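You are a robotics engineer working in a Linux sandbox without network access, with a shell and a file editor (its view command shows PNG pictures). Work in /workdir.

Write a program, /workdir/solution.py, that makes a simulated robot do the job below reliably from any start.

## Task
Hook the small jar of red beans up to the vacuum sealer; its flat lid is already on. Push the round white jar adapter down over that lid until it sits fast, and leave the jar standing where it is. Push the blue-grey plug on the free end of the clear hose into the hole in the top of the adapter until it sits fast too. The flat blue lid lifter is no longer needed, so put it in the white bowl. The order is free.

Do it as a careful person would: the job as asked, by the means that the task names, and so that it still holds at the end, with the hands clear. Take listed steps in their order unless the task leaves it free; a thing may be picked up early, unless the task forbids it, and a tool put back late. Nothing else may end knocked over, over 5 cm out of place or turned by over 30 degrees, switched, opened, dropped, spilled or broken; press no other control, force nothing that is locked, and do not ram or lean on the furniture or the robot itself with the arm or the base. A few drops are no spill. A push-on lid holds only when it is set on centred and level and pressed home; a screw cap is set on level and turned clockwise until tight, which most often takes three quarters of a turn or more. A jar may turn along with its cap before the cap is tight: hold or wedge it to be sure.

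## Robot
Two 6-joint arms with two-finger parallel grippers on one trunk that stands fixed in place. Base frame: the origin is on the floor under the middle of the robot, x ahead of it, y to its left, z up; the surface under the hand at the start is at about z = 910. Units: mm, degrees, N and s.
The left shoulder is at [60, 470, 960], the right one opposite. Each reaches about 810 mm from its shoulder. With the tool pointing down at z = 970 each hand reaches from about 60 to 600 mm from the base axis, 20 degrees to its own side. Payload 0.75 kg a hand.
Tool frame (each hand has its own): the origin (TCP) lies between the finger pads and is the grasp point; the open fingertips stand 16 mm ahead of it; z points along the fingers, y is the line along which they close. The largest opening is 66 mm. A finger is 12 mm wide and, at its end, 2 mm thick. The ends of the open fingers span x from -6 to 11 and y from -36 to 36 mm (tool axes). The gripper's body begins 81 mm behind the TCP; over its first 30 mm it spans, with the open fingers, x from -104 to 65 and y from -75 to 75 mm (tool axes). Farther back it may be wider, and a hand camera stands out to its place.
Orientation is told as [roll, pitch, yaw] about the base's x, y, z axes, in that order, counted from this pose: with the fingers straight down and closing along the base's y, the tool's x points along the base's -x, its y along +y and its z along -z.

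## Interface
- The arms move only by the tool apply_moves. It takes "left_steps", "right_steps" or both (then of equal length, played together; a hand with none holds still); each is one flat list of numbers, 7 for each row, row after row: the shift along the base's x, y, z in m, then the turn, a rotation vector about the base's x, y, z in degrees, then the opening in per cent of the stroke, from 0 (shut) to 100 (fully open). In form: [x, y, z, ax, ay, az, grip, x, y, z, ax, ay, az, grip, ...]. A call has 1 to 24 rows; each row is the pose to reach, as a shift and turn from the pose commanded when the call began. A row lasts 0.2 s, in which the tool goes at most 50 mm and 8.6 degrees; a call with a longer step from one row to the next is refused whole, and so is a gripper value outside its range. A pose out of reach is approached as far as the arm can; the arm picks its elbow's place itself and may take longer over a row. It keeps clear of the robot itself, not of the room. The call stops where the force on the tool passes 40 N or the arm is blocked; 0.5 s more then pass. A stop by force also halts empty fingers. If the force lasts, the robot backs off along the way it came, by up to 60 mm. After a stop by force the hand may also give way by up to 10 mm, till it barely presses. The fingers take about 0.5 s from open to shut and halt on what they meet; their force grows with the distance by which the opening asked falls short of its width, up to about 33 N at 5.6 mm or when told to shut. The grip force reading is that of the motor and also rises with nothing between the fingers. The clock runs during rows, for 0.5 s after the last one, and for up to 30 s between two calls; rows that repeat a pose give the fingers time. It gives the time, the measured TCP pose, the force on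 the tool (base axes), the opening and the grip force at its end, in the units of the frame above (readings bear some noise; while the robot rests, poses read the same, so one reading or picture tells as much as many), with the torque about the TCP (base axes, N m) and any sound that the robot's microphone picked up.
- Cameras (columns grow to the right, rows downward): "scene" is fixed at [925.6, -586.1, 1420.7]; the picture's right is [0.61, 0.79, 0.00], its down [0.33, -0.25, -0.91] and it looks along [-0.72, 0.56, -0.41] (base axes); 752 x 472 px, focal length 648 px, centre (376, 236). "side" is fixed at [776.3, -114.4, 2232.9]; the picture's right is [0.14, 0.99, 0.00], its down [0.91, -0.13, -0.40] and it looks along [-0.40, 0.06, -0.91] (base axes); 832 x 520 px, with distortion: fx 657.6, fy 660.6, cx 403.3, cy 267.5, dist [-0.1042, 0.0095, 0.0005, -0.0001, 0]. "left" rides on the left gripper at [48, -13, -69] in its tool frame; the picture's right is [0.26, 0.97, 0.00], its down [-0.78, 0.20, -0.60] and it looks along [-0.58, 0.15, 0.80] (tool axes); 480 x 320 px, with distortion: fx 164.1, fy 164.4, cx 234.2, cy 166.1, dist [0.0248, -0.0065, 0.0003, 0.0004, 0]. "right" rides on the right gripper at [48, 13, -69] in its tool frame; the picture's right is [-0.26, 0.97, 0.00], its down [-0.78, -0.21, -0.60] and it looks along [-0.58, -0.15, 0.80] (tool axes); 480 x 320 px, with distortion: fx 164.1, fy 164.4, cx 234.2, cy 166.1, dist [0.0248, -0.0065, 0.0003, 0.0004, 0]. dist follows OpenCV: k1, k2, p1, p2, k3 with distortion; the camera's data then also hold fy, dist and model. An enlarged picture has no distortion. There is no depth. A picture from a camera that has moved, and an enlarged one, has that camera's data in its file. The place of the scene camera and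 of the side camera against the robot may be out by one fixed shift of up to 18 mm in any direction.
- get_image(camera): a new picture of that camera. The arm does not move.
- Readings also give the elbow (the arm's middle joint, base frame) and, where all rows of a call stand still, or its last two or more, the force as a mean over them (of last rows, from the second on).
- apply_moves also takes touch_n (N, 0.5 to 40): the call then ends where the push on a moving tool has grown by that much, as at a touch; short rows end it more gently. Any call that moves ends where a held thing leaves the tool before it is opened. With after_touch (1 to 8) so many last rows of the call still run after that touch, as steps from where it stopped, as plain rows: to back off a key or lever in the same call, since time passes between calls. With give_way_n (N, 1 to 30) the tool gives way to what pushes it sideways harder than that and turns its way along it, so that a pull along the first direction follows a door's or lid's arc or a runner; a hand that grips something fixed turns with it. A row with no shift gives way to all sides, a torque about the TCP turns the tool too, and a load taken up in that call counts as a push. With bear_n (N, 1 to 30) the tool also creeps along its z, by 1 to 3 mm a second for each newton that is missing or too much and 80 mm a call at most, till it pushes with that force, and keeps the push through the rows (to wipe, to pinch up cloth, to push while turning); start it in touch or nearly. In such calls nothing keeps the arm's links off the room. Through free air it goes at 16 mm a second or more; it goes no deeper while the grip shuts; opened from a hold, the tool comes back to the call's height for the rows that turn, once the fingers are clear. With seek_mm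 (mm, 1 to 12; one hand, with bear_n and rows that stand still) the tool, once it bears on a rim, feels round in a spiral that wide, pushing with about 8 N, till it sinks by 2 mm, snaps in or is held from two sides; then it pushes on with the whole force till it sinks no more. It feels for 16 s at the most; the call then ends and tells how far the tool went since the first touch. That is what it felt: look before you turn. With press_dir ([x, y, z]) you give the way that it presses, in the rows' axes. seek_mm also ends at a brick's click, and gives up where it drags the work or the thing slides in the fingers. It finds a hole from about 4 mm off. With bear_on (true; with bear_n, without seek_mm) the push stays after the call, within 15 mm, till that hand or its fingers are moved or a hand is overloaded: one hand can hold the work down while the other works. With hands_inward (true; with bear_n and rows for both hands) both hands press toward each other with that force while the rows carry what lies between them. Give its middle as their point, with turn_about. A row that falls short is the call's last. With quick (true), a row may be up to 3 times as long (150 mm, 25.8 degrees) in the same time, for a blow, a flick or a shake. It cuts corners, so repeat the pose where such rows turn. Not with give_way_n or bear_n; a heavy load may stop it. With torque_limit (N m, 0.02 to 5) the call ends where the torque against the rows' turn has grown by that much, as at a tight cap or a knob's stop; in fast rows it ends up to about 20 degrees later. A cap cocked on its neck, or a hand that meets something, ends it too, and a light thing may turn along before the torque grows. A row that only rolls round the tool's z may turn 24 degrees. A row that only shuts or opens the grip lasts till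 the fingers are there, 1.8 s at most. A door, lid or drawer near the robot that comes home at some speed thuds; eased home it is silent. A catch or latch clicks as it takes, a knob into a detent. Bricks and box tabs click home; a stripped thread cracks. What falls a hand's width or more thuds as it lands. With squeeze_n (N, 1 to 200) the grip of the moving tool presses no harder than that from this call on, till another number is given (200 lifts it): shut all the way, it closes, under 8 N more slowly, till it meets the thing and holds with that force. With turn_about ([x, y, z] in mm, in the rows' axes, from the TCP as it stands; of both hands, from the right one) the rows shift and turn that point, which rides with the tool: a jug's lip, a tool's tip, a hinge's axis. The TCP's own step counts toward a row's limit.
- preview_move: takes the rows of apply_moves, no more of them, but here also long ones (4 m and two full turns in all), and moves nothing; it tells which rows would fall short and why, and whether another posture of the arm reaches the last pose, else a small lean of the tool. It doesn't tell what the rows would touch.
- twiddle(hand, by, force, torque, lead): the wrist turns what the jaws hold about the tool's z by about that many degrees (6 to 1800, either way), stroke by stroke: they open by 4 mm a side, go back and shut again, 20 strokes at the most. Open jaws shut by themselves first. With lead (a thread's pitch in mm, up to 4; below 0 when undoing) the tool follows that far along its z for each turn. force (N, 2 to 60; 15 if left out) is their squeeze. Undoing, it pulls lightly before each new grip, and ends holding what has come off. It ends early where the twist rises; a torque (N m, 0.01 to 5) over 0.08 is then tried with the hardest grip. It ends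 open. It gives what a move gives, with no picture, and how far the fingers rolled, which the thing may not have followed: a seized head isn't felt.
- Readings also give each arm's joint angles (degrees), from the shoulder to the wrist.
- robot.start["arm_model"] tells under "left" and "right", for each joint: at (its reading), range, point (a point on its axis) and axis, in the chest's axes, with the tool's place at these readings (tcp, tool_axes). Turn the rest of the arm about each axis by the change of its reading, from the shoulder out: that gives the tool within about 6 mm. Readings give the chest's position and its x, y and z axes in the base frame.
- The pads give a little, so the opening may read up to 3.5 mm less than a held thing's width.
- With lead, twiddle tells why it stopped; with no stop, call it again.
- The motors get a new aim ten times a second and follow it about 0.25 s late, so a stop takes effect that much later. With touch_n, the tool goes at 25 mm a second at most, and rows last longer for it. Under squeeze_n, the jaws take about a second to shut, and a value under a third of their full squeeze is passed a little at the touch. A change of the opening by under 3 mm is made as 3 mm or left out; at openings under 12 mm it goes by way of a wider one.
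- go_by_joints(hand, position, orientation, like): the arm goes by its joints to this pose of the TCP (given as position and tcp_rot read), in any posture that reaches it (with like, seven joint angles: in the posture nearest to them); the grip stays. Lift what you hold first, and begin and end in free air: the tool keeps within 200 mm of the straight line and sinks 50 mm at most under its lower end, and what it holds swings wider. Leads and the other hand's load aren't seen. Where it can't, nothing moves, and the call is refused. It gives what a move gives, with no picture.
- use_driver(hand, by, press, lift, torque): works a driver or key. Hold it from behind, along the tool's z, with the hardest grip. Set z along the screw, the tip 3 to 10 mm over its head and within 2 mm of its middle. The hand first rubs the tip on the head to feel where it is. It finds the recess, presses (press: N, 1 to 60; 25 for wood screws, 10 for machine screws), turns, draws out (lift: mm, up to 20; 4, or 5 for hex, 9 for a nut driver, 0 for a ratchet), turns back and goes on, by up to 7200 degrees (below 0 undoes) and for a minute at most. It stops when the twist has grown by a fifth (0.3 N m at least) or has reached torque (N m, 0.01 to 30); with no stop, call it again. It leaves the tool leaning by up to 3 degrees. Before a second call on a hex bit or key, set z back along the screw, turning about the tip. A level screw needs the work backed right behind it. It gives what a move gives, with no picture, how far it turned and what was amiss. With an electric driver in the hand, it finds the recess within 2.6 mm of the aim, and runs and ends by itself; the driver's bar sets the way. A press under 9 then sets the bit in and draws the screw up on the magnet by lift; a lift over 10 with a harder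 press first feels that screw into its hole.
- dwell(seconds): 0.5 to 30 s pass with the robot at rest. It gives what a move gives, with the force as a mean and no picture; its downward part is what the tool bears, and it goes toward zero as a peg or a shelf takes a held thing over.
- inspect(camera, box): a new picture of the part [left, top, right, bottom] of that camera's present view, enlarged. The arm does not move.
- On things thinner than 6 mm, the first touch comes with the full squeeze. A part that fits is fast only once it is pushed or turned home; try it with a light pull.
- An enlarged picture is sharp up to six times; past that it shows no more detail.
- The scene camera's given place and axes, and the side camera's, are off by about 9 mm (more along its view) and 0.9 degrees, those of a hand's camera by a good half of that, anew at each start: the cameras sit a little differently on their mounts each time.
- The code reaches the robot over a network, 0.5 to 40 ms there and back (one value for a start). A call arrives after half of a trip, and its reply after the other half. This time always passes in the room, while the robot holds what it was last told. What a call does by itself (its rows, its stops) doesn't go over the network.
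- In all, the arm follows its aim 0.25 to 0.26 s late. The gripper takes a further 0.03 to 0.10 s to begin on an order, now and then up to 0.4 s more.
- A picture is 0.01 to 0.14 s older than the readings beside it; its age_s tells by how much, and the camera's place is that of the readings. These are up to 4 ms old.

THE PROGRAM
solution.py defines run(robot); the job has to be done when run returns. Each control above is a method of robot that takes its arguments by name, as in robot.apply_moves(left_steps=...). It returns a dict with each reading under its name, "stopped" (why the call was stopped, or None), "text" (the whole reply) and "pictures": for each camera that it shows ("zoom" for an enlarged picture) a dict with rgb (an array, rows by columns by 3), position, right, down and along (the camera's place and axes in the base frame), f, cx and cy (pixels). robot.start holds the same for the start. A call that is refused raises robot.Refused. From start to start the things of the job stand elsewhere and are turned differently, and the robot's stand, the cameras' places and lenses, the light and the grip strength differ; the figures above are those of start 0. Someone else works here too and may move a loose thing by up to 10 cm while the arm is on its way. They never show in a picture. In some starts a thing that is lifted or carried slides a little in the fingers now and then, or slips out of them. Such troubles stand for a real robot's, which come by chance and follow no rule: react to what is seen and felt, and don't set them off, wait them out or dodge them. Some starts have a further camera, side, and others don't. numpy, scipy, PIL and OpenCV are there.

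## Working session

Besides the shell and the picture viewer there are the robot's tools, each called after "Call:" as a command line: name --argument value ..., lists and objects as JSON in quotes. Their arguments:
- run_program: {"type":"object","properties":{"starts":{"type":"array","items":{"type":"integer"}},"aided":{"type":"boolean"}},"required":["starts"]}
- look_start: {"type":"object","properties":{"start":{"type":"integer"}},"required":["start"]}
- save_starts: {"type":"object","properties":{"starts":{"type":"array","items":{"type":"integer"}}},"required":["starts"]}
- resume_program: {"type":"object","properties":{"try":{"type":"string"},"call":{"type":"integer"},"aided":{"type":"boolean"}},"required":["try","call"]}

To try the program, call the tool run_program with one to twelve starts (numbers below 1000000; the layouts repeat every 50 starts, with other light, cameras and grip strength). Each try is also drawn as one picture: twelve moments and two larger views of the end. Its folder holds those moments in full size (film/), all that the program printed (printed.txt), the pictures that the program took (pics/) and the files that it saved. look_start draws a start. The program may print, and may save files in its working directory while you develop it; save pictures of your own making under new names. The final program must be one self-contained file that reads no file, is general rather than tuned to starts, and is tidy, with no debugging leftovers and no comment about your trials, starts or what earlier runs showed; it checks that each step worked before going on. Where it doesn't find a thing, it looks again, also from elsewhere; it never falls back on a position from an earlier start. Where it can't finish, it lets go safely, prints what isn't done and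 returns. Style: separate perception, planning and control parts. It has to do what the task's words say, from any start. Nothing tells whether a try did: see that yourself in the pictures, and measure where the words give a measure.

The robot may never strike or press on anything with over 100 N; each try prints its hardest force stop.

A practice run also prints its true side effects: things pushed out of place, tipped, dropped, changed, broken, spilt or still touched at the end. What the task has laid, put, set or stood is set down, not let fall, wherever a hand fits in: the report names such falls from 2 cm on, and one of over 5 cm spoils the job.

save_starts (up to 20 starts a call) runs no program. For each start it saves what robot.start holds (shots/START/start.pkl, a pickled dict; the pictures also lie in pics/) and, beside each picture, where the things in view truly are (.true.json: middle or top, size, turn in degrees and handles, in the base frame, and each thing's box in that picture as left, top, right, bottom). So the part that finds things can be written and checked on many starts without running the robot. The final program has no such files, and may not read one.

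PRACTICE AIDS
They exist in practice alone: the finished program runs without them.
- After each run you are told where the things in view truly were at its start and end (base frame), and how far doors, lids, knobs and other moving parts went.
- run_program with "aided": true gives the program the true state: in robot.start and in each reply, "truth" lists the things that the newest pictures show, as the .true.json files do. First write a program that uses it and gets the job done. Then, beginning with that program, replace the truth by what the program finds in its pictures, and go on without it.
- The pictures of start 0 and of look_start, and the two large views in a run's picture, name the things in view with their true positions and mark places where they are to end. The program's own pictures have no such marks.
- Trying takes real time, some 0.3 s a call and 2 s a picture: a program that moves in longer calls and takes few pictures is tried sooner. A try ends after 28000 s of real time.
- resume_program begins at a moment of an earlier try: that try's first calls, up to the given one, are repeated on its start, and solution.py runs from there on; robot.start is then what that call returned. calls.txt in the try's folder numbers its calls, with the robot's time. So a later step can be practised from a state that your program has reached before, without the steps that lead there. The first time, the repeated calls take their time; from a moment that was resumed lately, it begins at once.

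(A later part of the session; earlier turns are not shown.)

```bash
cd /workdir && cat mk.sh && wc -l src/*.py && cat src/p0_geom.py src/p1_fit.py
```

```text
#!/bin/sh
# mk.sh dev | final
cd /workdir
if [ "$1" = final ]; then cat src/p*.py | grep -v '#dbg$' > solution.py; else cat src/p*.py src/z_dev.py > solution.py; fi
python -c "import ast;ast.parse(open('solution.py').read())" && wc -l solution.py
   90 src/p0_geom.py
  280 src/p1_fit.py
  162 src/p2_models.py
  184 src/p3_eyes.py
  339 src/p4_plan.py
  212 src/p5_ctrl.py
  293 src/p6_job.py
   54 src/z_dev.py
 1614 total
import itertools

import cv2
import numpy as np
from scipy.spatial.transform import Rotation

UP = np.array([0.0, 0.0, 1.0])
TABLE = 910.0
SHOULDERS = {"left": np.array([60.0, 470.0, 960.0]), "right": np.array([60.0, -470.0, 960.0])}


# ---------------------------------------------------------------- geometry

def unit(v):
    v = np.asarray(v, float)
    return v / max(np.linalg.norm(v), 1e-12)


def turn(vector):
    """Rotation matrix of a rotation vector in degrees."""
    return Rotation.from_rotvec(np.asarray(vector, float), degrees=True).as_matrix()


def about_z(angle):
    c, s = np.cos(np.radians(angle)), np.sin(np.radians(angle))
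    return np.array([[c, -s, 0], [s, c, 0], [0, 0, 1]])


def about_y(angle):
    c, s = np.cos(np.radians(angle)), np.sin(np.radians(angle))
    return np.array([[c, 0, s], [0, 1, 0], [-s, 0, c]])


def turn_vector(matrix):
    return Rotation.from_matrix(matrix).as_rotvec(degrees=True)


def turn_between(a, b):
    """Smallest rotation that takes direction a to direction b."""
    return turn(unit(np.cross(a, b)) * angle_between(a, b))


def angle_between(a, b):
    return np.degrees(np.arctan2(np.linalg.norm(np.cross(a, b)), np.dot(a, b)))


def level(heading):
    """Horizontal unit vector with this heading in degrees."""
    return np.array([np.cos(np.radians(heading)), np.sin(np.radians(heading)), 0.0])


def heading_of(v):
    return np.degrees(np.arctan2(v[1], v[0]))


def flat(v):
    return np.array([v[0], v[1], 0.0])


def norm(v):
    return float(np.linalg.norm(v))


class Pose:
    """A rigid placement: origin p and axes R."""

    def __init__(self, p=(0, 0, 0), R=None):
        self.p = np.array(p, float)
        self.R = np.eye(3) if R is None else np.array(R, float)

    def __mul__(self, other):
        return Pose(self.at(other.p), self.R @ other.R)

    def at(self, points):
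        return np.asarray(points, float) @ self.R.T + self.p

    def inverse(self):
        return Pose(-self.R.T @ self.p, self.R.T)

    def moved(self, shift, rotation=None):
        return Pose(self.p + shift, self.R if rotation is None else turn(rotation) @ self.R)

    @property
    def axis(self):
        return self.R[:, 2]


def lying(heading):
    """Axes of a long thing flat on the table: x up, z along this heading."""
    return np.column_stack([UP, np.cross(level(heading), UP), level(heading)])


# ------------------------------------------------- perception: contour fitting

class View:
    """An undistorted picture with its camera."""

    def __init__(self, rgb, f, centre, pose):
        self.rgb, self.f, self.centre, self.pose = rgb, f, np.array(centre, float), pose
        self.size = np.array(rgb.shape[1::-1])
        self.hidden = np.zeros(rgb.shape[:2], np.uint8)
        self.light = np.log(rgb.astype(np.float32) + 12)
        self._edge_maps = {}

    @classmethod
    def of(cls, picture):
        axes = np.column_stack([picture["right"], picture["down"], picture["along"]])
        return cls(picture["rgb"], picture["f"], (picture["cx"], picture["cy"]),
                   Pose(picture["position"], Rotation.from_matrix(axes).as_matrix()))

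    def copy(self):
        view = View(self.rgb, self.f, self.centre, self.pose)
        view.hidden = self.hidden.copy()
        return view

    def shrunk(self, factor):
        if factor > 0.9:
            return self
        small = cv2.resize(self.rgb, None, fx=factor, fy=factor, interpolation=cv2.INTER_AREA)
        view = View(small, self.f * factor, (self.centre + 0.5) * factor - 0.5, self.pose)
        view.hidden = cv2.resize(self.hidden, small.shape[1::-1], interpolation=cv2.INTER_NEAREST)
        return view

    def project(self, points):
        local = (np.asarray(points, float) - self.pose.p) @ self.pose.R
        return self.centre + self.f * local[..., :2] / np.maximum(local[..., 2:], 1.0)

    def depth(self, points):
        return (np.asarray(points, float) - self.pose.p) @ self.pose.axis

    def ray(self, pixel):
        return unit(self.pose.R @ np.append((np.asarray(pixel) - self.centre) / self.f, 1))

    def on_plane(self, pixel, height):
        ray = self.ray(pixel)
        return self.pose.p + ray * (height - self.pose.p[2]) / min(ray[2], -1e-3)

    def shows(self, pixels):
        """Which pixels lie in the picture and are not covered."""
        inside = np.all((pixels > 2) & (pixels < self.size - 3), axis=-1)
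        at = np.clip(pixels, 0, self.size - 1).astype(int)
        return inside & (self.hidden[at[..., 1], at[..., 0]] == 0)

    def cover(self, points, margin=3):
        """Marks the convex solid with these corners as hiding what lies behind it."""
        points = points[self.depth(points) > 3]
        if len(points) > 2:
            hull = cv2.convexHull(np.clip(self.project(points), -2e4, 2e4).astype(np.int32))
            cv2.fillConvexPoly(self.hidden, hull, 1)
            cv2.polylines(self.hidden, [hull], True, 1, 2 * margin)

    def sample(self, image, pixels):
        pixels = pixels.astype(np.float32)
        return cv2.remap(image, pixels[..., 0], pixels[..., 1], cv2.INTER_LINEAR,
                         borderMode=cv2.BORDER_REPLICATE)

    def edge_maps(self, cue, blur):
        """Edge evidence for 16 directions of the outward normal, widened to about blur pixels."""
        if (cue, blur) not in self._edge_maps:
            smooth = cv2.GaussianBlur(self.light, (0, 0), 0.6 + 0.25 * blur)
            gy, gx = np.gradient(smooth, axis=(0, 1))
            maps = []
            for k in range(16):
                c, s = np.float32(np.cos(k * np.pi / 8)), np.float32(np.sin(k * np.pi / 8))
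                found = edge_evidence(c * gx + s * gy, c * gy - s * gx, cue)
                found = cv2.dilate(found, np.ones((blur | 1, blur | 1), np.uint8))
                found -= 0.8 * cv2.blur(found, (6 * blur + 7,) * 2)
                found[self.hidden > 0] = 0.08
                maps.append(np.pad(found[1:-1, 1:-1], 1, constant_values=0.08))
            self._edge_maps[cue, blur] = np.array(maps)
        return self._edge_maps[cue, blur]


def edge_strength(slope, cue):
    """How well a colour slope (outward, per pixel) suits a thing with this look."""
    if cue == "dark":
        return slope.mean(-1)
    if cue == "blue":
        return 3.0 * (slope[..., 0] - slope[..., 2]) + 0.15 * np.abs(slope.mean(-1))
    return np.sqrt(np.mean(slope ** 2, axis=-1))


def edge_evidence(across, along, cue):
    """0 to 1: a clear edge that runs in the expected direction."""
    strength = edge_strength(across, cue) - 1.5 * np.abs(edge_strength(along, cue))
    strength = np.maximum(strength - 0.002, 0)
    return strength / (strength + 0.012)


class Part:
    """A convex piece of a thing, or a mark on it. Its outline counts where keep(points, camera) holds."""

    def __init__(self, corners, cue="any", keep=None, mark=False, weight=1.0):
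        self.corners = np.asarray(corners, float)
        self.cue, self.keep, self.mark, self.weight = cue, keep, mark, weight
        self.height = self.corners[:, 2].mean()


def lathe(profile, count=72):
    """Corners of the solid of revolution through these (radius, height) pairs."""
    return loft([(r, r, z) for r, z in profile], count)


def loft(sections, count=32, squareness=2.0):
    """Corners of a solid along z through these (half x, half y, z) superellipses."""
    angles = np.linspace(0, 2 * np.pi, count, endpoint=False)
    ring = np.column_stack([np.cos(angles), np.sin(angles)])
    ring /= np.linalg.norm(ring, squareness, axis=1, keepdims=True)
    return np.concatenate([np.column_stack([ring * [x, y], np.full(count, z)]) for x, y, z in sections])


def box(xs, ys, zs):
    return np.array([[x, y, z] for x in xs for y in ys for z in zs], float)


class Outline:
    """Points on the visible contours of a model (parts stacked along its z) in one view."""

    def __init__(self, view, model, pose, spacing=4.0):
        eye = pose.inverse().at(view.pose.p)
        hulls, pieces = [], []
        for part in model:
            corners = pose.at(part.corners)
            pixels = view.project(corners)
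            order = cv2.convexHull(pixels.astype(np.float32), returnPoints=False)[:, 0]
            hulls.append(pixels[order])
            if len(order) < 3 or view.depth(corners).min() < 5:
                pieces.append((np.zeros((0, 3)), np.zeros((0, 2))))
            else:
                pieces.append(self._walk(part.corners[order], pixels[order], view.depth(corners[order]), spacing))
        points, normals, cues, weights, owners = [], [], [], [], []
        for index, (part, (local, normal)) in enumerate(zip(model, pieces)):
            pixels = view.project(pose.at(local))
            seen = np.ones(len(local), bool) if part.keep is None else part.keep(local, eye)
            for other, hull in zip(model, hulls):
                in_front = (other.height - part.height) * (eye[2] - part.height) > 0
                if in_front and not (part.mark or other.mark):
                    seen &= ~self._inside(hull, pixels)
            points.append(local[seen])
            normals.append(normal[seen])
            cues += [part.cue] * seen.sum()
            weights += [part.weight] * seen.sum()
            owners += [index] * seen.sum()
        self.points = pose.at(np.concatenate(points))
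        self.normals, self.cues = np.concatenate(normals), np.array(cues)
        self.weights, self.owners = np.array(weights), np.array(owners)
        self.pixels = view.project(self.points)

    @staticmethod
    def _walk(corners, pixels, depths, spacing):
        sides = np.roll(pixels, -1, 0) - pixels
        lengths = np.linalg.norm(sides, axis=1) + 1e-9
        ends = np.cumsum(lengths)
        count = int(np.clip(ends[-1] / spacing, 12, 400))
        steps = (np.arange(count) + 0.5) * ends[-1] / count
        side = np.searchsorted(ends, steps)
        share = 1 - (ends[side] - steps) / lengths[side]
        after = (side + 1) % len(corners)
        share = (share / depths[after] / (share / depths[after] + (1 - share) / depths[side]))[:, None]
        normals = sides[side, ::-1] * [1, -1] / lengths[side, None]
        return corners[side] * (1 - share) + corners[after] * share, normals

    @staticmethod
    def _inside(hull, pixels):
        sides = np.roll(hull, -1, 0) - hull
        normals = sides[:, ::-1] * [1, -1] / (np.linalg.norm(sides, axis=1)[:, None] + 1e-9)
        return np.all(pixels @ normals.T - np.sum(hull * normals, axis=1) < 1.0, axis=1)


def rate_shifts(view, model, pose, shifts, blur):
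    """Edge evidence for the model at each of these shifts from its pose."""
    outline = Outline(view, model, pose)
    if len(outline.points) < 8:
        return np.zeros(len(shifts))
    pick = np.unique(np.linspace(0, len(outline.points) - 1, 140).astype(int))
    bins = np.round(np.arctan2(outline.normals[pick, 1], outline.normals[pick, 0]) * 8 / np.pi).astype(int) % 16
    pixels = np.clip(np.round(view.project(outline.points[pick] + shifts[:, None])), 0, view.size - 1).astype(int)
    total = np.zeros(len(shifts))
    for cue in set(outline.cues[pick]):
        of = outline.cues[pick] == cue
        total += view.edge_maps(cue, blur)[bins[of], pixels[:, of, 1], pixels[:, of, 0]] @ outline.weights[pick][of]
    return total / outline.weights[pick].sum()


def edge_profiles(view, outline, reach):
    """Edge evidence and strength along each contour point's normal, every half pixel."""
    offsets = np.arange(-reach - 0.5, reach + 0.6, 0.5)
    smooth = cv2.GaussianBlur(view.light, (0, 0), 0.8)
    centres = outline.pixels[:, None] + offsets[None, :, None] * outline.normals[:, None]
    tangents = outline.normals[:, None, ::-1] * [1, -1]
    strips = [view.sample(smooth, centres + k * tangents) for k in (-1.5, 0, 1.5)]
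    mean = sum(strips) / 3
    across, along = mean[:, 2:] - mean[:, :-2], (strips[2] - strips[0])[:, 1:-1] / 3
    evidence, strength = np.zeros(across.shape[:2]), np.zeros(across.shape[:2])
    for cue in set(outline.cues):
        of = outline.cues == cue
        evidence[of] = edge_evidence(across[of], along[of], cue)
        strength[of] = edge_strength(across[of] * np.exp(mean[of, 1:-1].mean(-1, keepdims=True) / 1.5), cue)
    return offsets[1:-1], evidence * view.shows(centres[:, 1:-1]), strength


class Fit:
    """A fitted pose, the share of its outline that lies on edges and the share that is in view."""

    def __init__(self, pose, support=0.0, seen=0.0, spread=None):
        self.pose, self.support, self.seen, self.spread = pose, support, seen, spread


def refine(view, model, pose, prior, sigmas, reach=6.0):
    """Pulls the model onto the nearby edges; sigmas (mm and degrees, model axes) tie it to the prior."""
    axes = np.kron(np.eye(2), prior.R)
    stiffness = axes @ np.diag(1 / np.square(sigmas)) @ axes.T
    fit = Fit(pose)
    for tolerance in np.array([0.6, 0.45, 0.3, 0.2, 0.12, 0.1]) * reach + 0.3:
        outline = Outline(view, model, pose)
        seen = view.shows(outline.pixels)
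        if seen.sum() < 12:
            return Fit(pose)
        offsets, evidence, strength = edge_profiles(view, outline, int(2.5 * tolerance) + 2)
        left, middle, right = strength[:, :-2], strength[:, 1:-1], strength[:, 2:]
        peaks = evidence[:, 1:-1] * ((middle >= left) & (middle > right)) * seen[:, None]
        places = offsets[1:-1] + 0.25 * np.clip((right - left) / np.maximum(2 * middle - left - right, 1e-9), -1, 1)
        arms = outline.points - pose.p
        nudges = [np.broadcast_to(e, arms.shape) for e in np.eye(3)] + [np.radians(np.cross(e, arms)) for e in np.eye(3)]
        slopes = np.column_stack([np.sum((view.project(outline.points + 0.01 * n) - outline.pixels) * outline.normals, 1)
                                  for n in nudges]) / 0.01
        drift = np.concatenate([pose.p - prior.p, turn_vector(pose.R @ prior.R.T)])
        step, rows = np.zeros(6), np.arange(len(arms))
        for _ in range(5):
            likeness = peaks * np.exp(-0.5 * ((places - (slopes @ step)[:, None]) / tolerance) ** 2)
            best = likeness.argmax(1)
            weights = likeness[rows, best] * outline.weights * 0.3 / tolerance ** 2
            information = slopes.T @ (slopes * weights[:, None]) + stiffness
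            step = np.linalg.solve(information, slopes.T @ (weights * places[rows, best]) - stiffness @ drift)
        pose = pose.moved(step[:3], step[3:])
        support = np.minimum(likeness[rows, best] / 0.5, 1) @ outline.weights / outline.weights[seen].sum()
        fit = Fit(pose, support, seen.mean(), np.linalg.inv(information))
    return fit


def locate(view, model, priors, sigmas, across, deep, tries=4):
    """Best fit within `across` mm sideways and `deep` mm along the line of sight of any prior pose."""
    corners = np.concatenate([part.corners for part in model])
    sight = priors[0].at(corners.mean(0)) - view.pose.p
    if sight @ view.pose.axis < 10:
        return Fit(priors[0])
    extent = np.ptp(view.project(priors[0].at(corners)), axis=0).max()
    small = view.shrunk(110 / extent)
    shrink = small.f / view.f
    pixel = (sight @ view.pose.axis) / small.f
    side = unit(np.cross(sight, view.pose.R[:, 1]))
    count = int(np.clip(across / (2 * pixel), 1, 24))
    blur = int(np.clip(1.4 * across / count / pixel, 3, 7))
    layers = int(np.clip(deep / norm(sight) * extent * shrink / 4 + 0.7, 0, 6))
    steps = np.arange(-count, count + 1) * across / count
    depths = np.arange(-layers, layers + 1) * deep / max(layers, 1)
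    a, b, c = (g.reshape(-1, 1) for g in np.meshgrid(steps, steps, depths))
    shifts = a * side + b * np.cross(unit(sight), side) + c * unit(sight)
    rated = np.array([rate_shifts(small, model, prior, shifts, blur) for prior in priors])
    fits = []
    for _ in range(tries):
        which, index = np.unravel_index(rated.argmax(), rated.shape)
        prior = priors[which]
        fit = refine(small, model, prior.moved(shifts[index]), prior, sigmas, reach=1.0 + blur)
        if shrink < 1:
            fit = refine(view, model, fit.pose, prior, sigmas, reach=max(1.3 / shrink, 3.0))
        fits.append(fit)
        near = np.hypot(a - a[index], b - b[index]) < 1.5 * blur * pixel
        rated[which, (near & (np.abs(c - c[index]) < 1.5 * deep / max(layers, 1)))[:, 0]] = -1
    return max(fits, key=lambda fit: fit.support * min(fit.seen + 0.3, 1))
```

```bash
cd /workdir && cat src/p2_models.py src/p3_eyes.py
```

```text
# --------------------------------------------------- perception: thing models

KNOB_TOP, RECESS_FLOOR = 52.0, 46.7
HOLE = Pose([0, 0, RECESS_FLOOR])
FINGERTIP = np.array([5.5, 0.0, 16.0])


def above(height):
    return lambda points, eye: points[:, 2] > height


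def below(height):
    return lambda points, eye: points[:, 2] < height


def seen_from_above(height):
    return lambda points, eye: np.full(len(points), eye[2] > height)


def seen_in_recess(points, eye):
    """Whether a point on the floor of the adapter's recess shows over the rim."""
    at_rim = points + (eye - points) * (KNOB_TOP - RECESS_FLOOR) / max(eye[2] - RECESS_FLOOR, 1e-3)
    return np.hypot(at_rim[:, 0], at_rim[:, 1]) < 15.5


def fingers(opening):
    wedge = np.concatenate([box([0.5, 10.5], [0, 2], [16]), box([-14, 17.3], [3.3, 16.7], [-20])])
    return [Part((wedge + [0, opening / 2, 0]) * [1, side, 1], "dark", above(-15)) for side in (-1, 1)]


def finger_solids(opening):
    solid = np.concatenate([box([0.5, 10.5], [0, 2], [16]), box([-22, 20], [4, 22], [-35]),
                            box([-29, 28], [6, 26], [-55])])
    return [(solid + [0, opening / 2, 0]) * [1, side, 1] for side in (-1, 1)]


def redness(light):
    return light[..., 0] - light[..., 1] - np.abs(light[..., 1] - light[..., 2])


def blueness(light):
    return (light[..., 1] + light[..., 2]) / 2 - light[..., 0]


class Kind:
    """What is known of one of the job's things: its shape, how it rests and its colour."""

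    def __init__(self, name, model, radius, rest, least_support, rolls=(), colour=None, blob=0.0):
        self.name, self.model, self.radius, self.rest = name, model, radius, rest
        self.least_support, self.rolls, self.long = least_support, rolls, bool(rolls)
        self.colour, self.blob = colour, blob
        self.corners = np.concatenate([part.corners for part in model])
        self.middle = (self.corners.min(0) + self.corners.max(0)) / 2

    def placed(self, middle, axes):
        """The pose with these axes in which the thing's middle is at this point."""
        return Pose(middle - axes @ self.middle, axes)

    def resting(self, point):
        """The poses in which the thing may rest on the table at this point."""
        turns = [lying(heading) @ about_z(roll) for roll in self.rolls for heading in range(0, 360, 12)]
        return [self.placed(flat(point) + (TABLE + self.rest) * UP, axes) for axes in turns or [np.eye(3)]]

    def grounded(self, pose):
        return pose.moved((TABLE + self.rest - pose.at(self.middle)[2]) * UP)

    def strayed(self, pose, other):
        """Whether the thing lies quite differently in these two poses."""
        return norm(pose.at(self.middle) - other.at(self.middle)) > 25 or angle_between(pose.axis, other.axis) > 20

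    def around(self, pose, angle):
        """The pose and, for a long thing, those turned from it about the vertical by up to this angle."""
        angles = range(-angle, angle + 1, 12) if self.long else [0]
        return [self.placed(pose.at(self.middle), about_z(a) @ pose.R) for a in sorted(angles, key=abs)]


ADAPTER = Kind("adapter", [
    Part(lathe([(44.3, 0), (45, 1.2), (45, 12.2), (44.5, 13.7)])),
    Part(lathe([(40.8, 14), (38.5, 25.5), (37.3, 27.1), (12, 37.5)]), keep=above(15.5)),
    Part(lathe([(12.9, 42), (20.4, 47), (21.5, 50), (21.2, 51.8)]), keep=above(43)),
    Part(lathe([(16.5, KNOB_TOP)]), keep=seen_from_above(60), mark=True, weight=0.5),
    Part(lathe([(3.5, RECESS_FLOOR)], 36), "dark", seen_in_recess, mark=True, weight=3.0),
], radius=45, rest=26, least_support=0.45)

JAR = Kind("jar", [
    Part(lathe([(34, -2.7), (34, -1), (33, 0)])),
    Part(lathe([(29.4, 0)]), mark=True, weight=0.3),
], radius=41, rest=123, least_support=0.5, colour=redness, blob=18)

BOWL = Kind("bowl", [
    Part(lathe([(34.4, 0), (34.4, 6)])),
    Part(lathe([(38.4, 8), (51.2, 18), (61.7, 30), (69.3, 44), (73.4, 58), (74.5, 67), (74, 68)]), keep=above(9)),
    Part(lathe([(73, 68)]), mark=True, weight=0.5),
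], radius=75, rest=34, least_support=0.5)

LIFTER = Kind("lid lifter", [
    Part(loft([(4, 10.3, -59), (5.5, 11.8, -56.5), (5.5, 11.6, 33)], squareness=4.7) + [5.5, 0, 0], "blue", below(32)),
    Part(box([0, 3.2], [-16, 16], [34.2, 59]), "blue", lambda points, eye: np.abs(points[:, 1]) > 12),
    Part(box([0, 16], [-16, 16], [55.4, 59]), "blue",
         lambda points, eye: (points[:, 2] > 58) | (np.abs(points[:, 1]) > 15)),
], radius=61, rest=8, least_support=0.55, rolls=(0,), colour=blueness, blob=20)

PLUG = Kind("plug", [
    Part(lathe([(2.3, 0), (2.7, 8.1)], 24), "blue", below(7)),
    Part(lathe([(4.8, 8.1), (4.8, 13)], 24), "blue", below(12)),
    Part(np.concatenate([lathe([(4.8, 13)], 16),
                         loft([(6.1, 8.5, 14.9), (6.1, 8.5, 37.3), (5, 7.4, 39)], squareness=3.7)]),
         "blue", lambda points, eye: np.hypot(points[:, 0], points[:, 1]) > 5.2),
], radius=22, rest=6, least_support=0.45, rolls=(0, 90), colour=blueness, blob=7)


# ---------------------------------------------- perception: where to look closer

WORK_AREA = np.array([[210.0, -460.0], [680.0, 480.0]])
CELL = 4.0


def likely_places(view, kind, area, count=3):
    """Points of the table within area ([low, high] corners) where the view suggests this thing."""
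    xs, ys = (np.arange(low, high, CELL) for low, high in area.T)
    height = TABLE + (min(kind.rest, 22) if kind.colour else kind.rest)
    grid = np.stack(np.meshgrid(xs, ys, [height], indexing="ij"), -1)[:, :, 0]
    seen = view.shows(view.project(grid)) & (view.depth(grid) > 30)
    if not seen.any():
        return []
    score = (colour_score if kind.colour else outline_score)(view, kind, grid, seen)
    score[~seen] = 0
    places = []
    while len(places) < count and score.max() > 0.05:
        places.append(grid[np.unravel_index(score.argmax(), score.shape)])
        score[np.linalg.norm(grid - places[-1], axis=-1) < max(kind.radius, 35)] = 0
    return places


def colour_score(view, kind, grid, seen):
    """How much more of the thing's colour a patch of its size has than every side of it."""
    colour = view.sample(kind.colour(view.light), view.project(grid))
    colour[~seen] = np.median(colour[seen])
    patch = cv2.GaussianBlur(colour, (0, 0), 0.7 * kind.blob / CELL)
    step = (1.5 * kind.radius + 5) / CELL
    around = [cv2.warpAffine(patch, np.array([[1, 0, step * np.cos(a)], [0, 1, step * np.sin(a)]]),
                             patch.shape[::-1], borderMode=cv2.BORDER_REFLECT)
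              for a in np.arange(12) * np.pi / 6]
    return patch - np.sort(around, axis=0)[-1 if kind is PLUG else -3]


def outline_score(view, kind, grid, seen):
    """Edge evidence for the thing's outline at every point, worked out tile by tile."""
    score = np.zeros(grid.shape[:2])
    tile = int(np.clip(np.median(view.depth(grid[seen])) / 8 / CELL, 12, 40))
    for i in range(0, grid.shape[0], tile):
        for j in range(0, grid.shape[1], tile):
            part = np.s_[i:i + tile, j:j + tile]
            if seen[part].any():
                points = grid[part][seen[part]]
                pose = kind.resting(points.mean(0))[0]
                rated = [rate_shifts(view, kind.model, pose, points - points.mean(0) + rise * UP, 3)
                         for rise in (-20, 0, 20)]
                score[part][seen[part]] = np.max(rated, axis=0)
    return score


# --------------------------------------------------------- perception: cameras

class Camera:
    """One of the robot's cameras. A hand's camera rides on that arm's tool."""

    def __init__(self, link, name):
        self.link, self.name, self.on_hand = link, name, name in SHOULDERS
        self.lens = link.first_pictures[name]
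        self.size = np.array(self.lens["rgb"].shape[1::-1])
        self.mount = self.carrier().inverse() * View.of(self.lens).pose
        self.correction, self.calibrated = Pose(), False

    def carrier(self):
        return self.link.tool(self.name) if self.on_hand else Pose()

    def pose(self):
        return self.carrier() * self.correction * self.mount

    def raw_pixels(self, points):
        local = self.pose().inverse().at(points)
        plane = np.clip(local[:, :2] / np.maximum(local[:, 2:], 1.0), -1.6, 1.6)
        k1, k2 = self.lens.get("dist", (0, 0))[:2]
        square = np.sum(plane ** 2, axis=1, keepdims=True)
        return self.lens["f"] * plane * (1 + k1 * square + k2 * square ** 2) + [self.lens["cx"], self.lens["cy"]]

    def enlarge(self, centre, half):
        centre = np.clip(centre, half, self.size - half)
        frame = [int(round(value)) for value in (*(centre - half), *(centre + half))]
        view = View.of(self.link.call("inspect", camera=self.name, box=frame)["pictures"]["zoom"])
        view.pose = self.carrier() * self.correction * self.carrier().inverse() * view.pose
        return view

    def without_fingers(self, view):
        if self.on_hand:
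            for solid in finger_solids(self.link.opening(self.name)):
                view.cover(self.carrier().at(solid), 4)
        return view

    def overview(self):
        return self.without_fingers(self.enlarge(self.size / 2, self.size / 2))

    def zoom(self, points, margin):
        """An enlarged view of these points and margin mm round them, or None if they are out of sight."""
        middle = self.pose().inverse().at(points.mean(0))
        pixels = self.raw_pixels(points)
        low, high = pixels.min(0), pixels.max(0)
        if middle[2] < 20 or np.any(high < 0) or np.any(low > self.size):
            return None
        spare = margin * self.lens["f"] * norm(middle) / middle[2] ** 2
        low, high = np.maximum(low - spare, 0), np.minimum(high + spare, self.size)
        share = np.clip(np.max((high - low) / self.size), 1 / 6, 1)
        return self.without_fingers(self.enlarge((low + high) / 2, share * self.size / 2))

    def calibrate(self):
        """Finds how the camera sits on its mount from the look of the open fingers."""
        tool = self.carrier()
        view = self.enlarge(self.size / 2, self.size * 0.28)
        fit = locate(view, fingers(self.link.opening(self.name)), [tool], [6, 6, 6, 0.4, 0.4, 0.4], 15, 18, tries=8)
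        keep_fit(self, view, 'fingers', fingers(self.link.opening(self.name)), fit)  #dbg
        if fit.support > 0.7:
            self.correction, self.calibrated = fit.pose.inverse() * tool, True
        dbg('mount', self.name, self.correction.p, turn_vector(self.correction.R), fit.support)  #dbg

    def fit(self, view, kind, priors, doubt, tilt=4.0):
        """The thing's fit within about `doubt` mm of one of the priors, or None if it is not there."""
        if view is None:
            return None
        spin = 15.0 if kind.long else 0.01
        fit = locate(view, kind.model, priors, [doubt] * 3 + [tilt, tilt, spin], doubt, doubt * (1 if self.on_hand else 2))
        keep_fit(self, view, kind.name, kind.model, fit)  #dbg
        return fit if fit.support > kind.least_support and fit.seen > 0.3 else None

    def measure(self, kind, priors, doubt, tilt=4.0):
        view = self.zoom(np.concatenate([prior.at(kind.corners) for prior in priors]), doubt + 5)
        return self.fit(view, kind, priors, doubt, 2 * tilt if kind.long else tilt)

    def search(self, kind, known):
        """Fits of the thing anywhere on the table, the best first; `known` things are passed over."""
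        view = self.overview()
        for other, pose in known.items():
            if other is not kind:
                view.cover(pose.at(other.corners), int(8 * view.f / max(view.depth(pose.p), 100)))
        fits = []
        for place in likely_places(view, kind, WORK_AREA, 4):
            fit = self.measure(kind, kind.resting(place), 35, 4 if self.on_hand else 1.5)
            if fit and fit.seen > 0.6:
                fits.append(fit)
                if fit.support > kind.least_support + 0.18:
                    break
        return sorted(fits, key=lambda fit: -fit.support)


# ------------------------------------------ perception: a held thing at its seat

class Seat:
    """Where a held thing goes on its base thing, and how deep it then sits.

    It is lined up at each of the heights `stages`, then lowered through the heights `entry`."""

    def __init__(self, kind, base, point, depth, stages, entry, tolerance):
        self.kind, self.base, self.frame, self.depth = kind, base, Pose(point), depth
        self.stages, self.entry, self.tolerance = stages, entry, tolerance

    def home(self, base_pose):
        """The pose of the thing once it is in."""
        return Pose(base_pose.at(self.frame.p) - self.depth * UP)


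SEATS = {
    ADAPTER: Seat(ADAPTER, JAR, [0, 0, 0], 16.0, stages=(62, 22, 6), entry=(1, -5, -12, -18), tolerance=0.8),
    PLUG: Seat(PLUG, ADAPTER, HOLE.p, 7.7, stages=(35, 14, 4), entry=(1.5, -1, -3.5), tolerance=0.6),
}


def near_side(adapter, view):
    """Corners of the part of the adapter that hides what goes into its hole."""
    toward = unit(flat(adapter.inverse().at(view.pose.p)))
    ring = lathe([(21, RECESS_FLOOR), (21, KNOB_TOP), (30, 20)])
    return adapter.at(ring[ring @ toward > np.where(ring[:, 2] > RECESS_FLOOR, 16, 0)])


class Witness:
    """A camera that watches a held thing come to its seat."""

    def __init__(self, camera, seat, base_pose):
        self.camera, self.seat = camera, seat
        self.base, self.known = Fit(base_pose), False

    def report(self, gap, doubt, fingers_at):
        """The thing's pose in the seat's frame and its covariance, or None.

        `gap` is the pose expected there, `fingers_at` the fingers' solids in the thing's frame."""
        kind, base = self.seat.kind, self.seat.base
        expected = self.base.pose * self.seat.frame * gap
        base_doubt = 4 if self.known else 30
        view = self.camera.zoom(np.concatenate([expected.at(kind.corners), self.base.pose.at(base.corners)]),
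                                max(doubt, base_doubt) + 4)
        if view is None:
            return None
        self._fit_base(view.copy(), expected, base_doubt, fingers_at)
        if not self.known:
            return None
        expected = self.base.pose * self.seat.frame * gap
        for solid in fingers_at if doubt < 6 and not self.carries_it else ():
            if view.depth(expected.at(solid[:4].mean(0))) < view.depth(expected.at(GRIPS[kind].point)) - 2:
                view.cover(expected.at(solid))
        if kind is PLUG:
            view.cover(near_side(self.base.pose, view), 1)
        fit = self.camera.fit(view, kind, [expected], doubt, tilt=2 + doubt / 3)
        if fit is None:
            return None
        sight = np.append(fit.pose.p - view.pose.p, np.zeros(3))
        spread = fit.spread + self.base.spread + np.diag([0.04] * 3 + [0.2] * 3)
        spread += np.outer(sight, sight) * (0.012 if kind is PLUG else 0.005) ** 2
        return (self.base.pose * self.seat.frame).inverse() * fit.pose, spread

    @property
    def carries_it(self):
        return self.camera.name == "left"

    def _fit_base(self, view, expected, doubt, fingers_at):
        """A camera at rest keeps its last good fit of the base while the held thing hides it."""
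        if self.known:
            for solid in (self.seat.kind.corners, *fingers_at):
                view.cover(expected.at(solid))
        fit = self.camera.fit(view, self.seat.base, [self.base.pose], doubt, 4 if self.camera.on_hand else 1)
        if fit and (fit.seen > 0.75 or not self.known or self.carries_it):
            self.base, self.known = fit, True
        elif self.carries_it:
            self.known = False


def fuse(expected, reports):
    """The pose on which the (pose, covariance) reports agree; one that is far off counts little."""
    gaps = [np.append(pose.p - expected.p, turn_vector(pose.R @ expected.R.T)) for pose, _ in reports]
    sharpness = [np.linalg.inv(spread) for _, spread in reports]
    weights = np.ones(len(reports))
    for _ in range(8):
        mean = np.linalg.solve(sum(w * s for w, s in zip(weights, sharpness)),
                               sum(w * s @ gap for w, s, gap in zip(weights, sharpness, gaps)))
        weights = [1 / (1 + (gap - mean) @ s @ (gap - mean) / 10) for s, gap in zip(sharpness, gaps)]
    return expected.moved(mean[:3], mean[3:])
```

```bash
cd /workdir && cat src/p4_plan.py
```

```text
# --------------------------------------------------- planning: arm kinematics

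UPPER_ARM, FOREARM, HAND = 306.0, 300.0, 200.0
FINGERS_DOWN = np.diag([-1.0, 1.0, -1.0])
WIDE_OPEN = 66.0
MARGIN = 16.0

# Waist, shoulder lean, elbow bend, forearm roll, wrist pitch, hand roll. The lean keeps the elbow
# from swinging out behind the robot, the pitch keeps the wrist away from its singular posture.
JOINT_LIMITS = np.array([[-110, -15, 24, -150, 20, -160], [110, 78, 150, 150, 119, 160]], float)
JOINT_COMFORT = np.array([[-80, -5, 45, -50, 40, -70], [80, 60, 135, 50, 108, 70]], float)


def tool_axes(heading, tilt):
    """Fingers leaning from straight down toward this heading, with the hand camera on the near side."""
    return about_z(heading) @ about_y(-tilt) @ FINGERS_DOWN


def tool_with(local, point, axes):
    """The tool pose with these axes that has its point `local` at `point`."""
    return Pose(point - axes @ local, axes)


def backed(tool, distance):
    return tool.moved(-distance * tool.axis)


def joints_of(side, tool):
    wrist = tool.p - HAND * tool.axis - SHOULDERS[side]
    span = np.clip(norm(wrist), 20, UPPER_ARM + FOREARM - 0.01)
    lean = angle_between(UP, wrist) - np.degrees(
        np.arccos((UPPER_ARM ** 2 + span ** 2 - FOREARM ** 2) / (2 * UPPER_ARM * span)))
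    bend = np.degrees(np.arccos((span ** 2 - UPPER_ARM ** 2 - FOREARM ** 2) / (2 * UPPER_ARM * FOREARM)))
    hand = (about_z(heading_of(wrist)) @ about_y(lean + bend)).T @ tool.R
    return np.array([heading_of(wrist), lean, bend, *np.degrees([
        np.arctan2(hand[1, 2], hand[0, 2]), np.arccos(np.clip(hand[2, 2], -1, 1)), np.arctan2(hand[2, 1], -hand[2, 0])])])


def elbow_of(side, joints):
    return SHOULDERS[side] + UPPER_ARM * (about_z(joints[0]) @ about_y(joints[1]))[:, 2]


def tool_of(side, joints):
    forearm = about_z(joints[0]) @ about_y(joints[1] + joints[2])
    axes = forearm @ about_z(joints[3]) @ about_y(joints[4]) @ about_z(joints[5])
    return Pose(elbow_of(side, joints) + FOREARM * forearm[:, 2] + HAND * axes[:, 2], axes)


def strain(side, tool):
    """0 for an easy posture, about 1 for each joint at its limit, infinite beyond."""
    joints = joints_of(side, tool)
    used = np.maximum((joints - JOINT_COMFORT) / (JOINT_LIMITS - JOINT_COMFORT), 0)
    return float(np.sum(used ** 2)) if used.max() <= 1 else np.inf


def home(side):
    return Pose(SHOULDERS[side] + [260, 0, 210], FINGERS_DOWN)


# -------------------------------------------------------- planning: collisions

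def filled_box(xs, ys, zs):
    return box(*(np.linspace(low, high, int((high - low) / 26) + 2) for low, high in (xs, ys, zs)))


GRIPPER_BODY = np.concatenate([
    filled_box((-20, 20), (-76, 76), (-97, -72)),
    filled_box((20, 63), (-28, 28), (-97, -72)),
    filled_box((-121, 6), (-28, 28), (-134, -92)),
    lathe([(35, z) for z in range(-230, -120, 25)], 8),
])


def arm_points(side, tool, opening):
    """Points on the fingers, and points on the rest of the gripper and the forearm."""
    solids = finger_solids(opening)
    tips = np.concatenate(solids + [(solid[:4] + solid[4:8]) / 2 for solid in solids])
    forearm = np.linspace(backed(tool, HAND).p, elbow_of(side, joints_of(side, tool)), 8)
    return tool.at(tips), np.concatenate([tool.at(GRIPPER_BODY), forearm - 35 * UP, forearm + 35 * UP])


class Layout:
    """Where the job's things are believed to be."""

    def __init__(self):
        self.poses = {}

    def middle(self, kind):
        return self.poses[kind].at(kind.middle)

    def obstacles(self, without):
        """Upright rings as rows of x, y, inner radius, outer radius and top."""
        rings = []
        for kind, pose in self.poses.items():
            top = pose.at(kind.corners)[:, 2].max()
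            if kind in without:
                continue
            if kind is LIFTER:
                rings += [[*pose.at([0, 0, z])[:2], 0, 18, top] for z in range(-44, 45, 22)]
            elif kind is ADAPTER:
                rings += [[*pose.p[:2], 0, 22, top], [*pose.p[:2], 0, 45, top - 18]]
            elif kind is JAR:
                rings += [[*pose.p[:2], 0, 36, top], [*pose.p[:2], 0, 41, top - 26]]
            else:
                rings.append([*self.middle(kind)[:2], 70 * (kind is BOWL), kind.radius, top])
        return np.array(rings).reshape(-1, 5)

    def gap(self, points, without=()):
        """Least distance of these points from any thing."""
        rings = self.obstacles(without)
        radii = np.linalg.norm(points[:, None, :2] - rings[:, :2], axis=-1)
        aside = np.maximum(np.maximum(rings[:, 2] - radii, radii - rings[:, 3]), 0)
        return np.hypot(aside, np.maximum(points[:, 2:] - rings[:, 4], 0)).min(initial=999)

    def clearance(self, side, tool, opening, touching=(), without=()):
        """Least distance of the arm from the table and the things, but of the fingers from those they touch."""
        tips, body = arm_points(side, tool, opening)
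        return min(self.gap(tips, [*touching, *without]), self.gap(body, without), 1.5 * (body[:, 2].min() - TABLE))

    def cost(self, side, tools, opening, touching=(), without=()):
        """How awkward the worst of these tool poses is; infinite if one is out of reach or too near something."""
        worst = max(strain(side, tool) for tool in tools)
        if worst == np.inf:
            return worst
        room = min(self.clearance(side, tool, opening, touching, without) for tool in tools)
        return worst + (max(45 - room, 0) / 20) ** 2 if room > MARGIN else np.inf

    def with_pose(self, kind, pose):
        layout = Layout()
        layout.poses = {**self.poses, kind: pose}
        return layout


# ----------------------------------------------------------- planning: grasps

class Grip:
    """Where a thing is taken, and its grasps: (awkwardness, tool pose in the thing's grip frame)."""

    def __init__(self, point, widths, opening, grasps):
        self.point, self.widths, self.opening, self.grasps = np.array(point, float), widths, opening, grasps


def round_knob():
    return [(0.0, tool_with([3.5, 0, 4], np.zeros(3), tool_axes(heading, tilt)))
            for heading in range(-105, 106, 15) for tilt in (20, 32, 44, 56)]


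def across_bar(offsets, opening):
    """Grasps across a bar that lies along x, with the lower fingertip just over the table."""
    grasps = []
    for heading, lean, roll, offset in itertools.product((0, 180), range(-30, 51, 10), (0, -14, 14), offsets):
        axes = turn([roll, 0, 0]) @ tool_axes(heading, lean)
        lowest = (box([-5, 5], [-opening / 2, opening / 2], [0]) @ axes.T)[:, 2].min()
        awkward = 0.6 * (roll != 0) + 0.4 * (lean > 30) + abs(offset) / 50
        grasps.append((awkward, tool_with(FINGERTIP, np.array([offset, 0, max(-lowest - 5.5, -4.5)]), axes)))
    return grasps


GRIPS = {
    ADAPTER: Grip([0, 0, 50], (38, 45), WIDE_OPEN, round_knob()),
    LIFTER: Grip([5.5, 0, 0], (19, 27), 38.0, across_bar((0, -30, 18), 38.0)),
    PLUG: Grip([0, 0, 29], (9.5, 19), 31.0, across_bar((0, -7), 31.0)),
}
STANDOFFS = (110.0, 40.0, 10.0)


def levelled(kind, pose):
    """The pose of a thing at rest, rid of the tilt that its measurement has."""
    point = GRIPS[kind].point if kind in GRIPS else kind.middle
    axes = np.eye(3)
    if kind.long:
        axes = lying(heading_of(pose.axis))
        axes = axes @ about_z(90 * round(heading_of(axes.T @ pose.R[:, 0]) / 90))
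    return tool_with(point, pose.at(point), axes)


def grip_frame(kind, pose):
    return Pose(pose.at(GRIPS[kind].point), about_z(heading_of(pose.axis) if kind.long else 0))


class Goal:
    """Poses in which a thing may end, the things that the fingers then come near, and how it may be held."""

    def __init__(self, poses, near=(), sides=("left", "right"), allows=lambda hold: True, final=True):
        self.poses, self.near, self.sides, self.allows, self.final = poses, near, sides, allows, final


class Transfer:
    """One hand's way to take a thing (grasp, in its grip frame) to an end pose."""

    def __init__(self, side, grasp, end, final, cost):
        self.side, self.grasp, self.end, self.final, self.cost = side, grasp, end, final, cost


def best_end(layout, kind, side, hold, goal, now):
    """The goal pose, and its cost, that suits a thing held at `hold` in the tool, which is at `now`."""
    best, least = None, np.inf
    for end in goal.poses:
        tool = end * hold.inverse()
        turned = (norm(turn_vector(tool.R @ now.R.T)) / 130) ** 2
        if turned + strain(side, tool) < least:
            cost = turned + layout.cost(side, [tool, tool.moved(60 * UP)], GRIPS[kind].opening, goal.near, [kind])
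            if cost < least:
                best, least = end, cost
    return best, least


def possible_picks(layout, kind, sides=("left", "right"), most_awkward=np.inf):
    """(cost, side, grasp) of every way to take the thing where it is, the easiest first."""
    frame, grip = grip_frame(kind, layout.poses[kind]), GRIPS[kind]
    picks = [(awkward + layout.cost(side, [backed(frame * grasp, d) for d in (0, 40, 100)], grip.opening, [kind]),
              side, grasp) for side in sides for awkward, grasp in grip.grasps if awkward <= most_awkward]
    return sorted((pick for pick in picks if pick[0] < np.inf), key=lambda pick: pick[0])


def plan_direct(layout, kind, goal, picks):
    pose, best = levelled(kind, layout.poses[kind]), None
    frame = grip_frame(kind, pose)
    for pick_cost, side, grasp in picks:
        hold = (frame * grasp).inverse() * pose
        if pick_cost < (best.cost if best else np.inf) and side in goal.sides and goal.allows(hold):
            end, end_cost = best_end(layout, kind, side, hold, goal, frame * grasp)
            if end is not None and (best is None or pick_cost + end_cost < best.cost):
                best = Transfer(side, grasp, end, goal.final, pick_cost + end_cost)
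    return best


def free_spots(layout, kind):
    """Resting poses on bare table among the other things, the handiest first."""
    pose = levelled(kind, layout.poses[kind])
    here = pose.at(kind.middle)
    nearest = min(layout.middle(other)[0] for other in layout.poses)
    if kind is PLUG:
        points = here + box((-30, 0, 30), (-40, 0, 40, 80), [0])
        turns, handiest = (0, 25, -25, 50, -50, 90, -90), here
    else:
        points = box(np.arange(nearest + 25, 540, 35), np.arange(-175, 250, 35), [here[2]])
        turns, handiest = ((0, 45, -45, 90) if kind.long else (0,)), np.array([400, 0, here[2]])
    spots = [(norm(point - handiest) + abs(angle), kind.placed(point, about_z(angle) @ pose.R))
             for point in points for angle in turns
             if layout.gap(flat(point)[None], [kind]) > kind.radius + 35 and not under_hose(layout, kind, point)]
    return [spot for _, spot in sorted(spots, key=lambda spot: spot[0])]


def under_hose(layout, kind, point):
    if kind is PLUG or PLUG not in layout.poses:
        return False
    return norm(flat(point - layout.poses[PLUG].at([0, 0, 100]))) < kind.radius + 90


def plan_transfer(layout, kind, goal, later=None):
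    """Straight to the goal if one grasp serves both ends, else first to a spot from which one does.

    `later` is the layout as it will be when the thing goes to its goal."""
    later = later or layout
    direct = plan_direct(later, kind, goal, possible_picks(later, kind, goal.sides))
    if direct and direct.cost < (2.6 if kind is PLUG else 4.0):
        return direct
    best, least = direct, direct.cost if direct else np.inf
    picks = possible_picks(layout, kind)[:24]
    fetched = 0
    for spot in free_spots(layout, kind):
        first = plan_direct(layout, kind, Goal([spot] if kind.long else turned_poses(spot), final=False), picks)
        if first:
            then = later.with_pose(kind, spot)
            onward = plan_direct(then, kind, goal, possible_picks(then, kind, goal.sides, 0.0))
            fetched += 1
            if onward and max(first.cost, onward.cost) + 0.7 < least:
                best, least = first, max(first.cost, onward.cost) + 0.7
            if (best is not direct and least < 2.2) or fetched > (20 if best else 80):
                break
    return best


def turned_poses(pose, step=15):
    return [Pose(pose.p, about_z(angle) @ pose.R) for angle in range(0, 360, step)]


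BOWL_REST = 35.0


def goal_of(layout, kind):
    if kind is LIFTER:
        return Goal(turned_poses(Pose(layout.poses[BOWL].p + BOWL_REST * UP, lying(0))))
    seat = SEATS[kind]
    seated = seat.home(layout.poses[seat.base])
    if kind is ADAPTER:
        return Goal(turned_poses(seated), [JAR], ["left"])
    return Goal(turned_poses(seated.moved(seat.depth * UP), 10), [ADAPTER], ["left"],
                allows=lambda hold: hold.axis[0] < -0.5 and abs(hold.R[1, :2]).max() > 0.99)


# --------------------------------------------------- planning: looks and routes

HAND_CAMERA = np.array([48.0, 0.0, -69.0])
FREE_SIGHT = about_y(-8) @ UP
OVER_ALL = TABLE + 175


def lookouts(layout, point, sides, tilts, distances, floor, of=()):
    """(side, tool pose) from which a hand's camera has a clear view of the point, the best first.

    The first of the tilts and of the distances are the ones preferred."""
    found = []
    for side, swing, tilt, distance in itertools.product(sides, (0, -20, 20, -40, 40), tilts, distances):
        axes = tool_axes(heading_of(point - SHOULDERS[side]) + swing, tilt)
        tool = tool_with(HAND_CAMERA + distance * FREE_SIGHT, point, axes)
        if tool.p[2] > floor and layout.gap(np.linspace(tool.at(HAND_CAMERA), point, 12), of) > 20:
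            cost = abs(swing) / 100 + abs(tilt - tilts[0]) / 25 + abs(distance - distances[0]) / 100
            found.append((cost + layout.cost(side, [tool], WIDE_OPEN), side, tool))
    return [(side, tool) for cost, side, tool in sorted(found, key=lambda entry: entry[0]) if cost < np.inf]


def pressing_pose(layout, point):
    """The left tool's pose with its shut fingertips on this point."""
    heading = heading_of(point - SHOULDERS["left"])
    tools = [tool_with(FINGERTIP, point, tool_axes(heading, tilt)) for tilt in (10, 17, 24, 31, 38)]
    return min(tools, key=lambda tool: strain("left", tool.moved(25 * UP)) + angle_between(tool.axis, -UP) / 30)


def route(layout, side, start, goal, opening, load=None, hold=None):
    """Poses from start to goal: up, across by the joints at the least height that clears all, and down."""

    def clear(tool):
        if load is None:
            return tool.p[2] > OVER_ALL - 10 and layout.clearance(side, tool, opening) > 35
        corners = (tool * hold).at(load.corners[::5])
        return min(layout.clearance(side, tool, opening, without=[load]), layout.gap(corners, [load]),
                   corners[:, 2].min() - TABLE) > 28

    for height in np.arange(min(start.p[2], goal.p[2]), TABLE + 330, 15):
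        ends = [np.clip(joints_of(side, end.moved(max(height - end.p[2], 0) * UP)), *JOINT_LIMITS)
                for end in (start, goal)]
        across = [tool_of(side, joints) for joints in np.linspace(*ends, int(np.abs(ends[1] - ends[0]).max() / 3.5) + 2)]
        if all(clear(tool) for tool in across):
            return [*across, goal]
    return None
```

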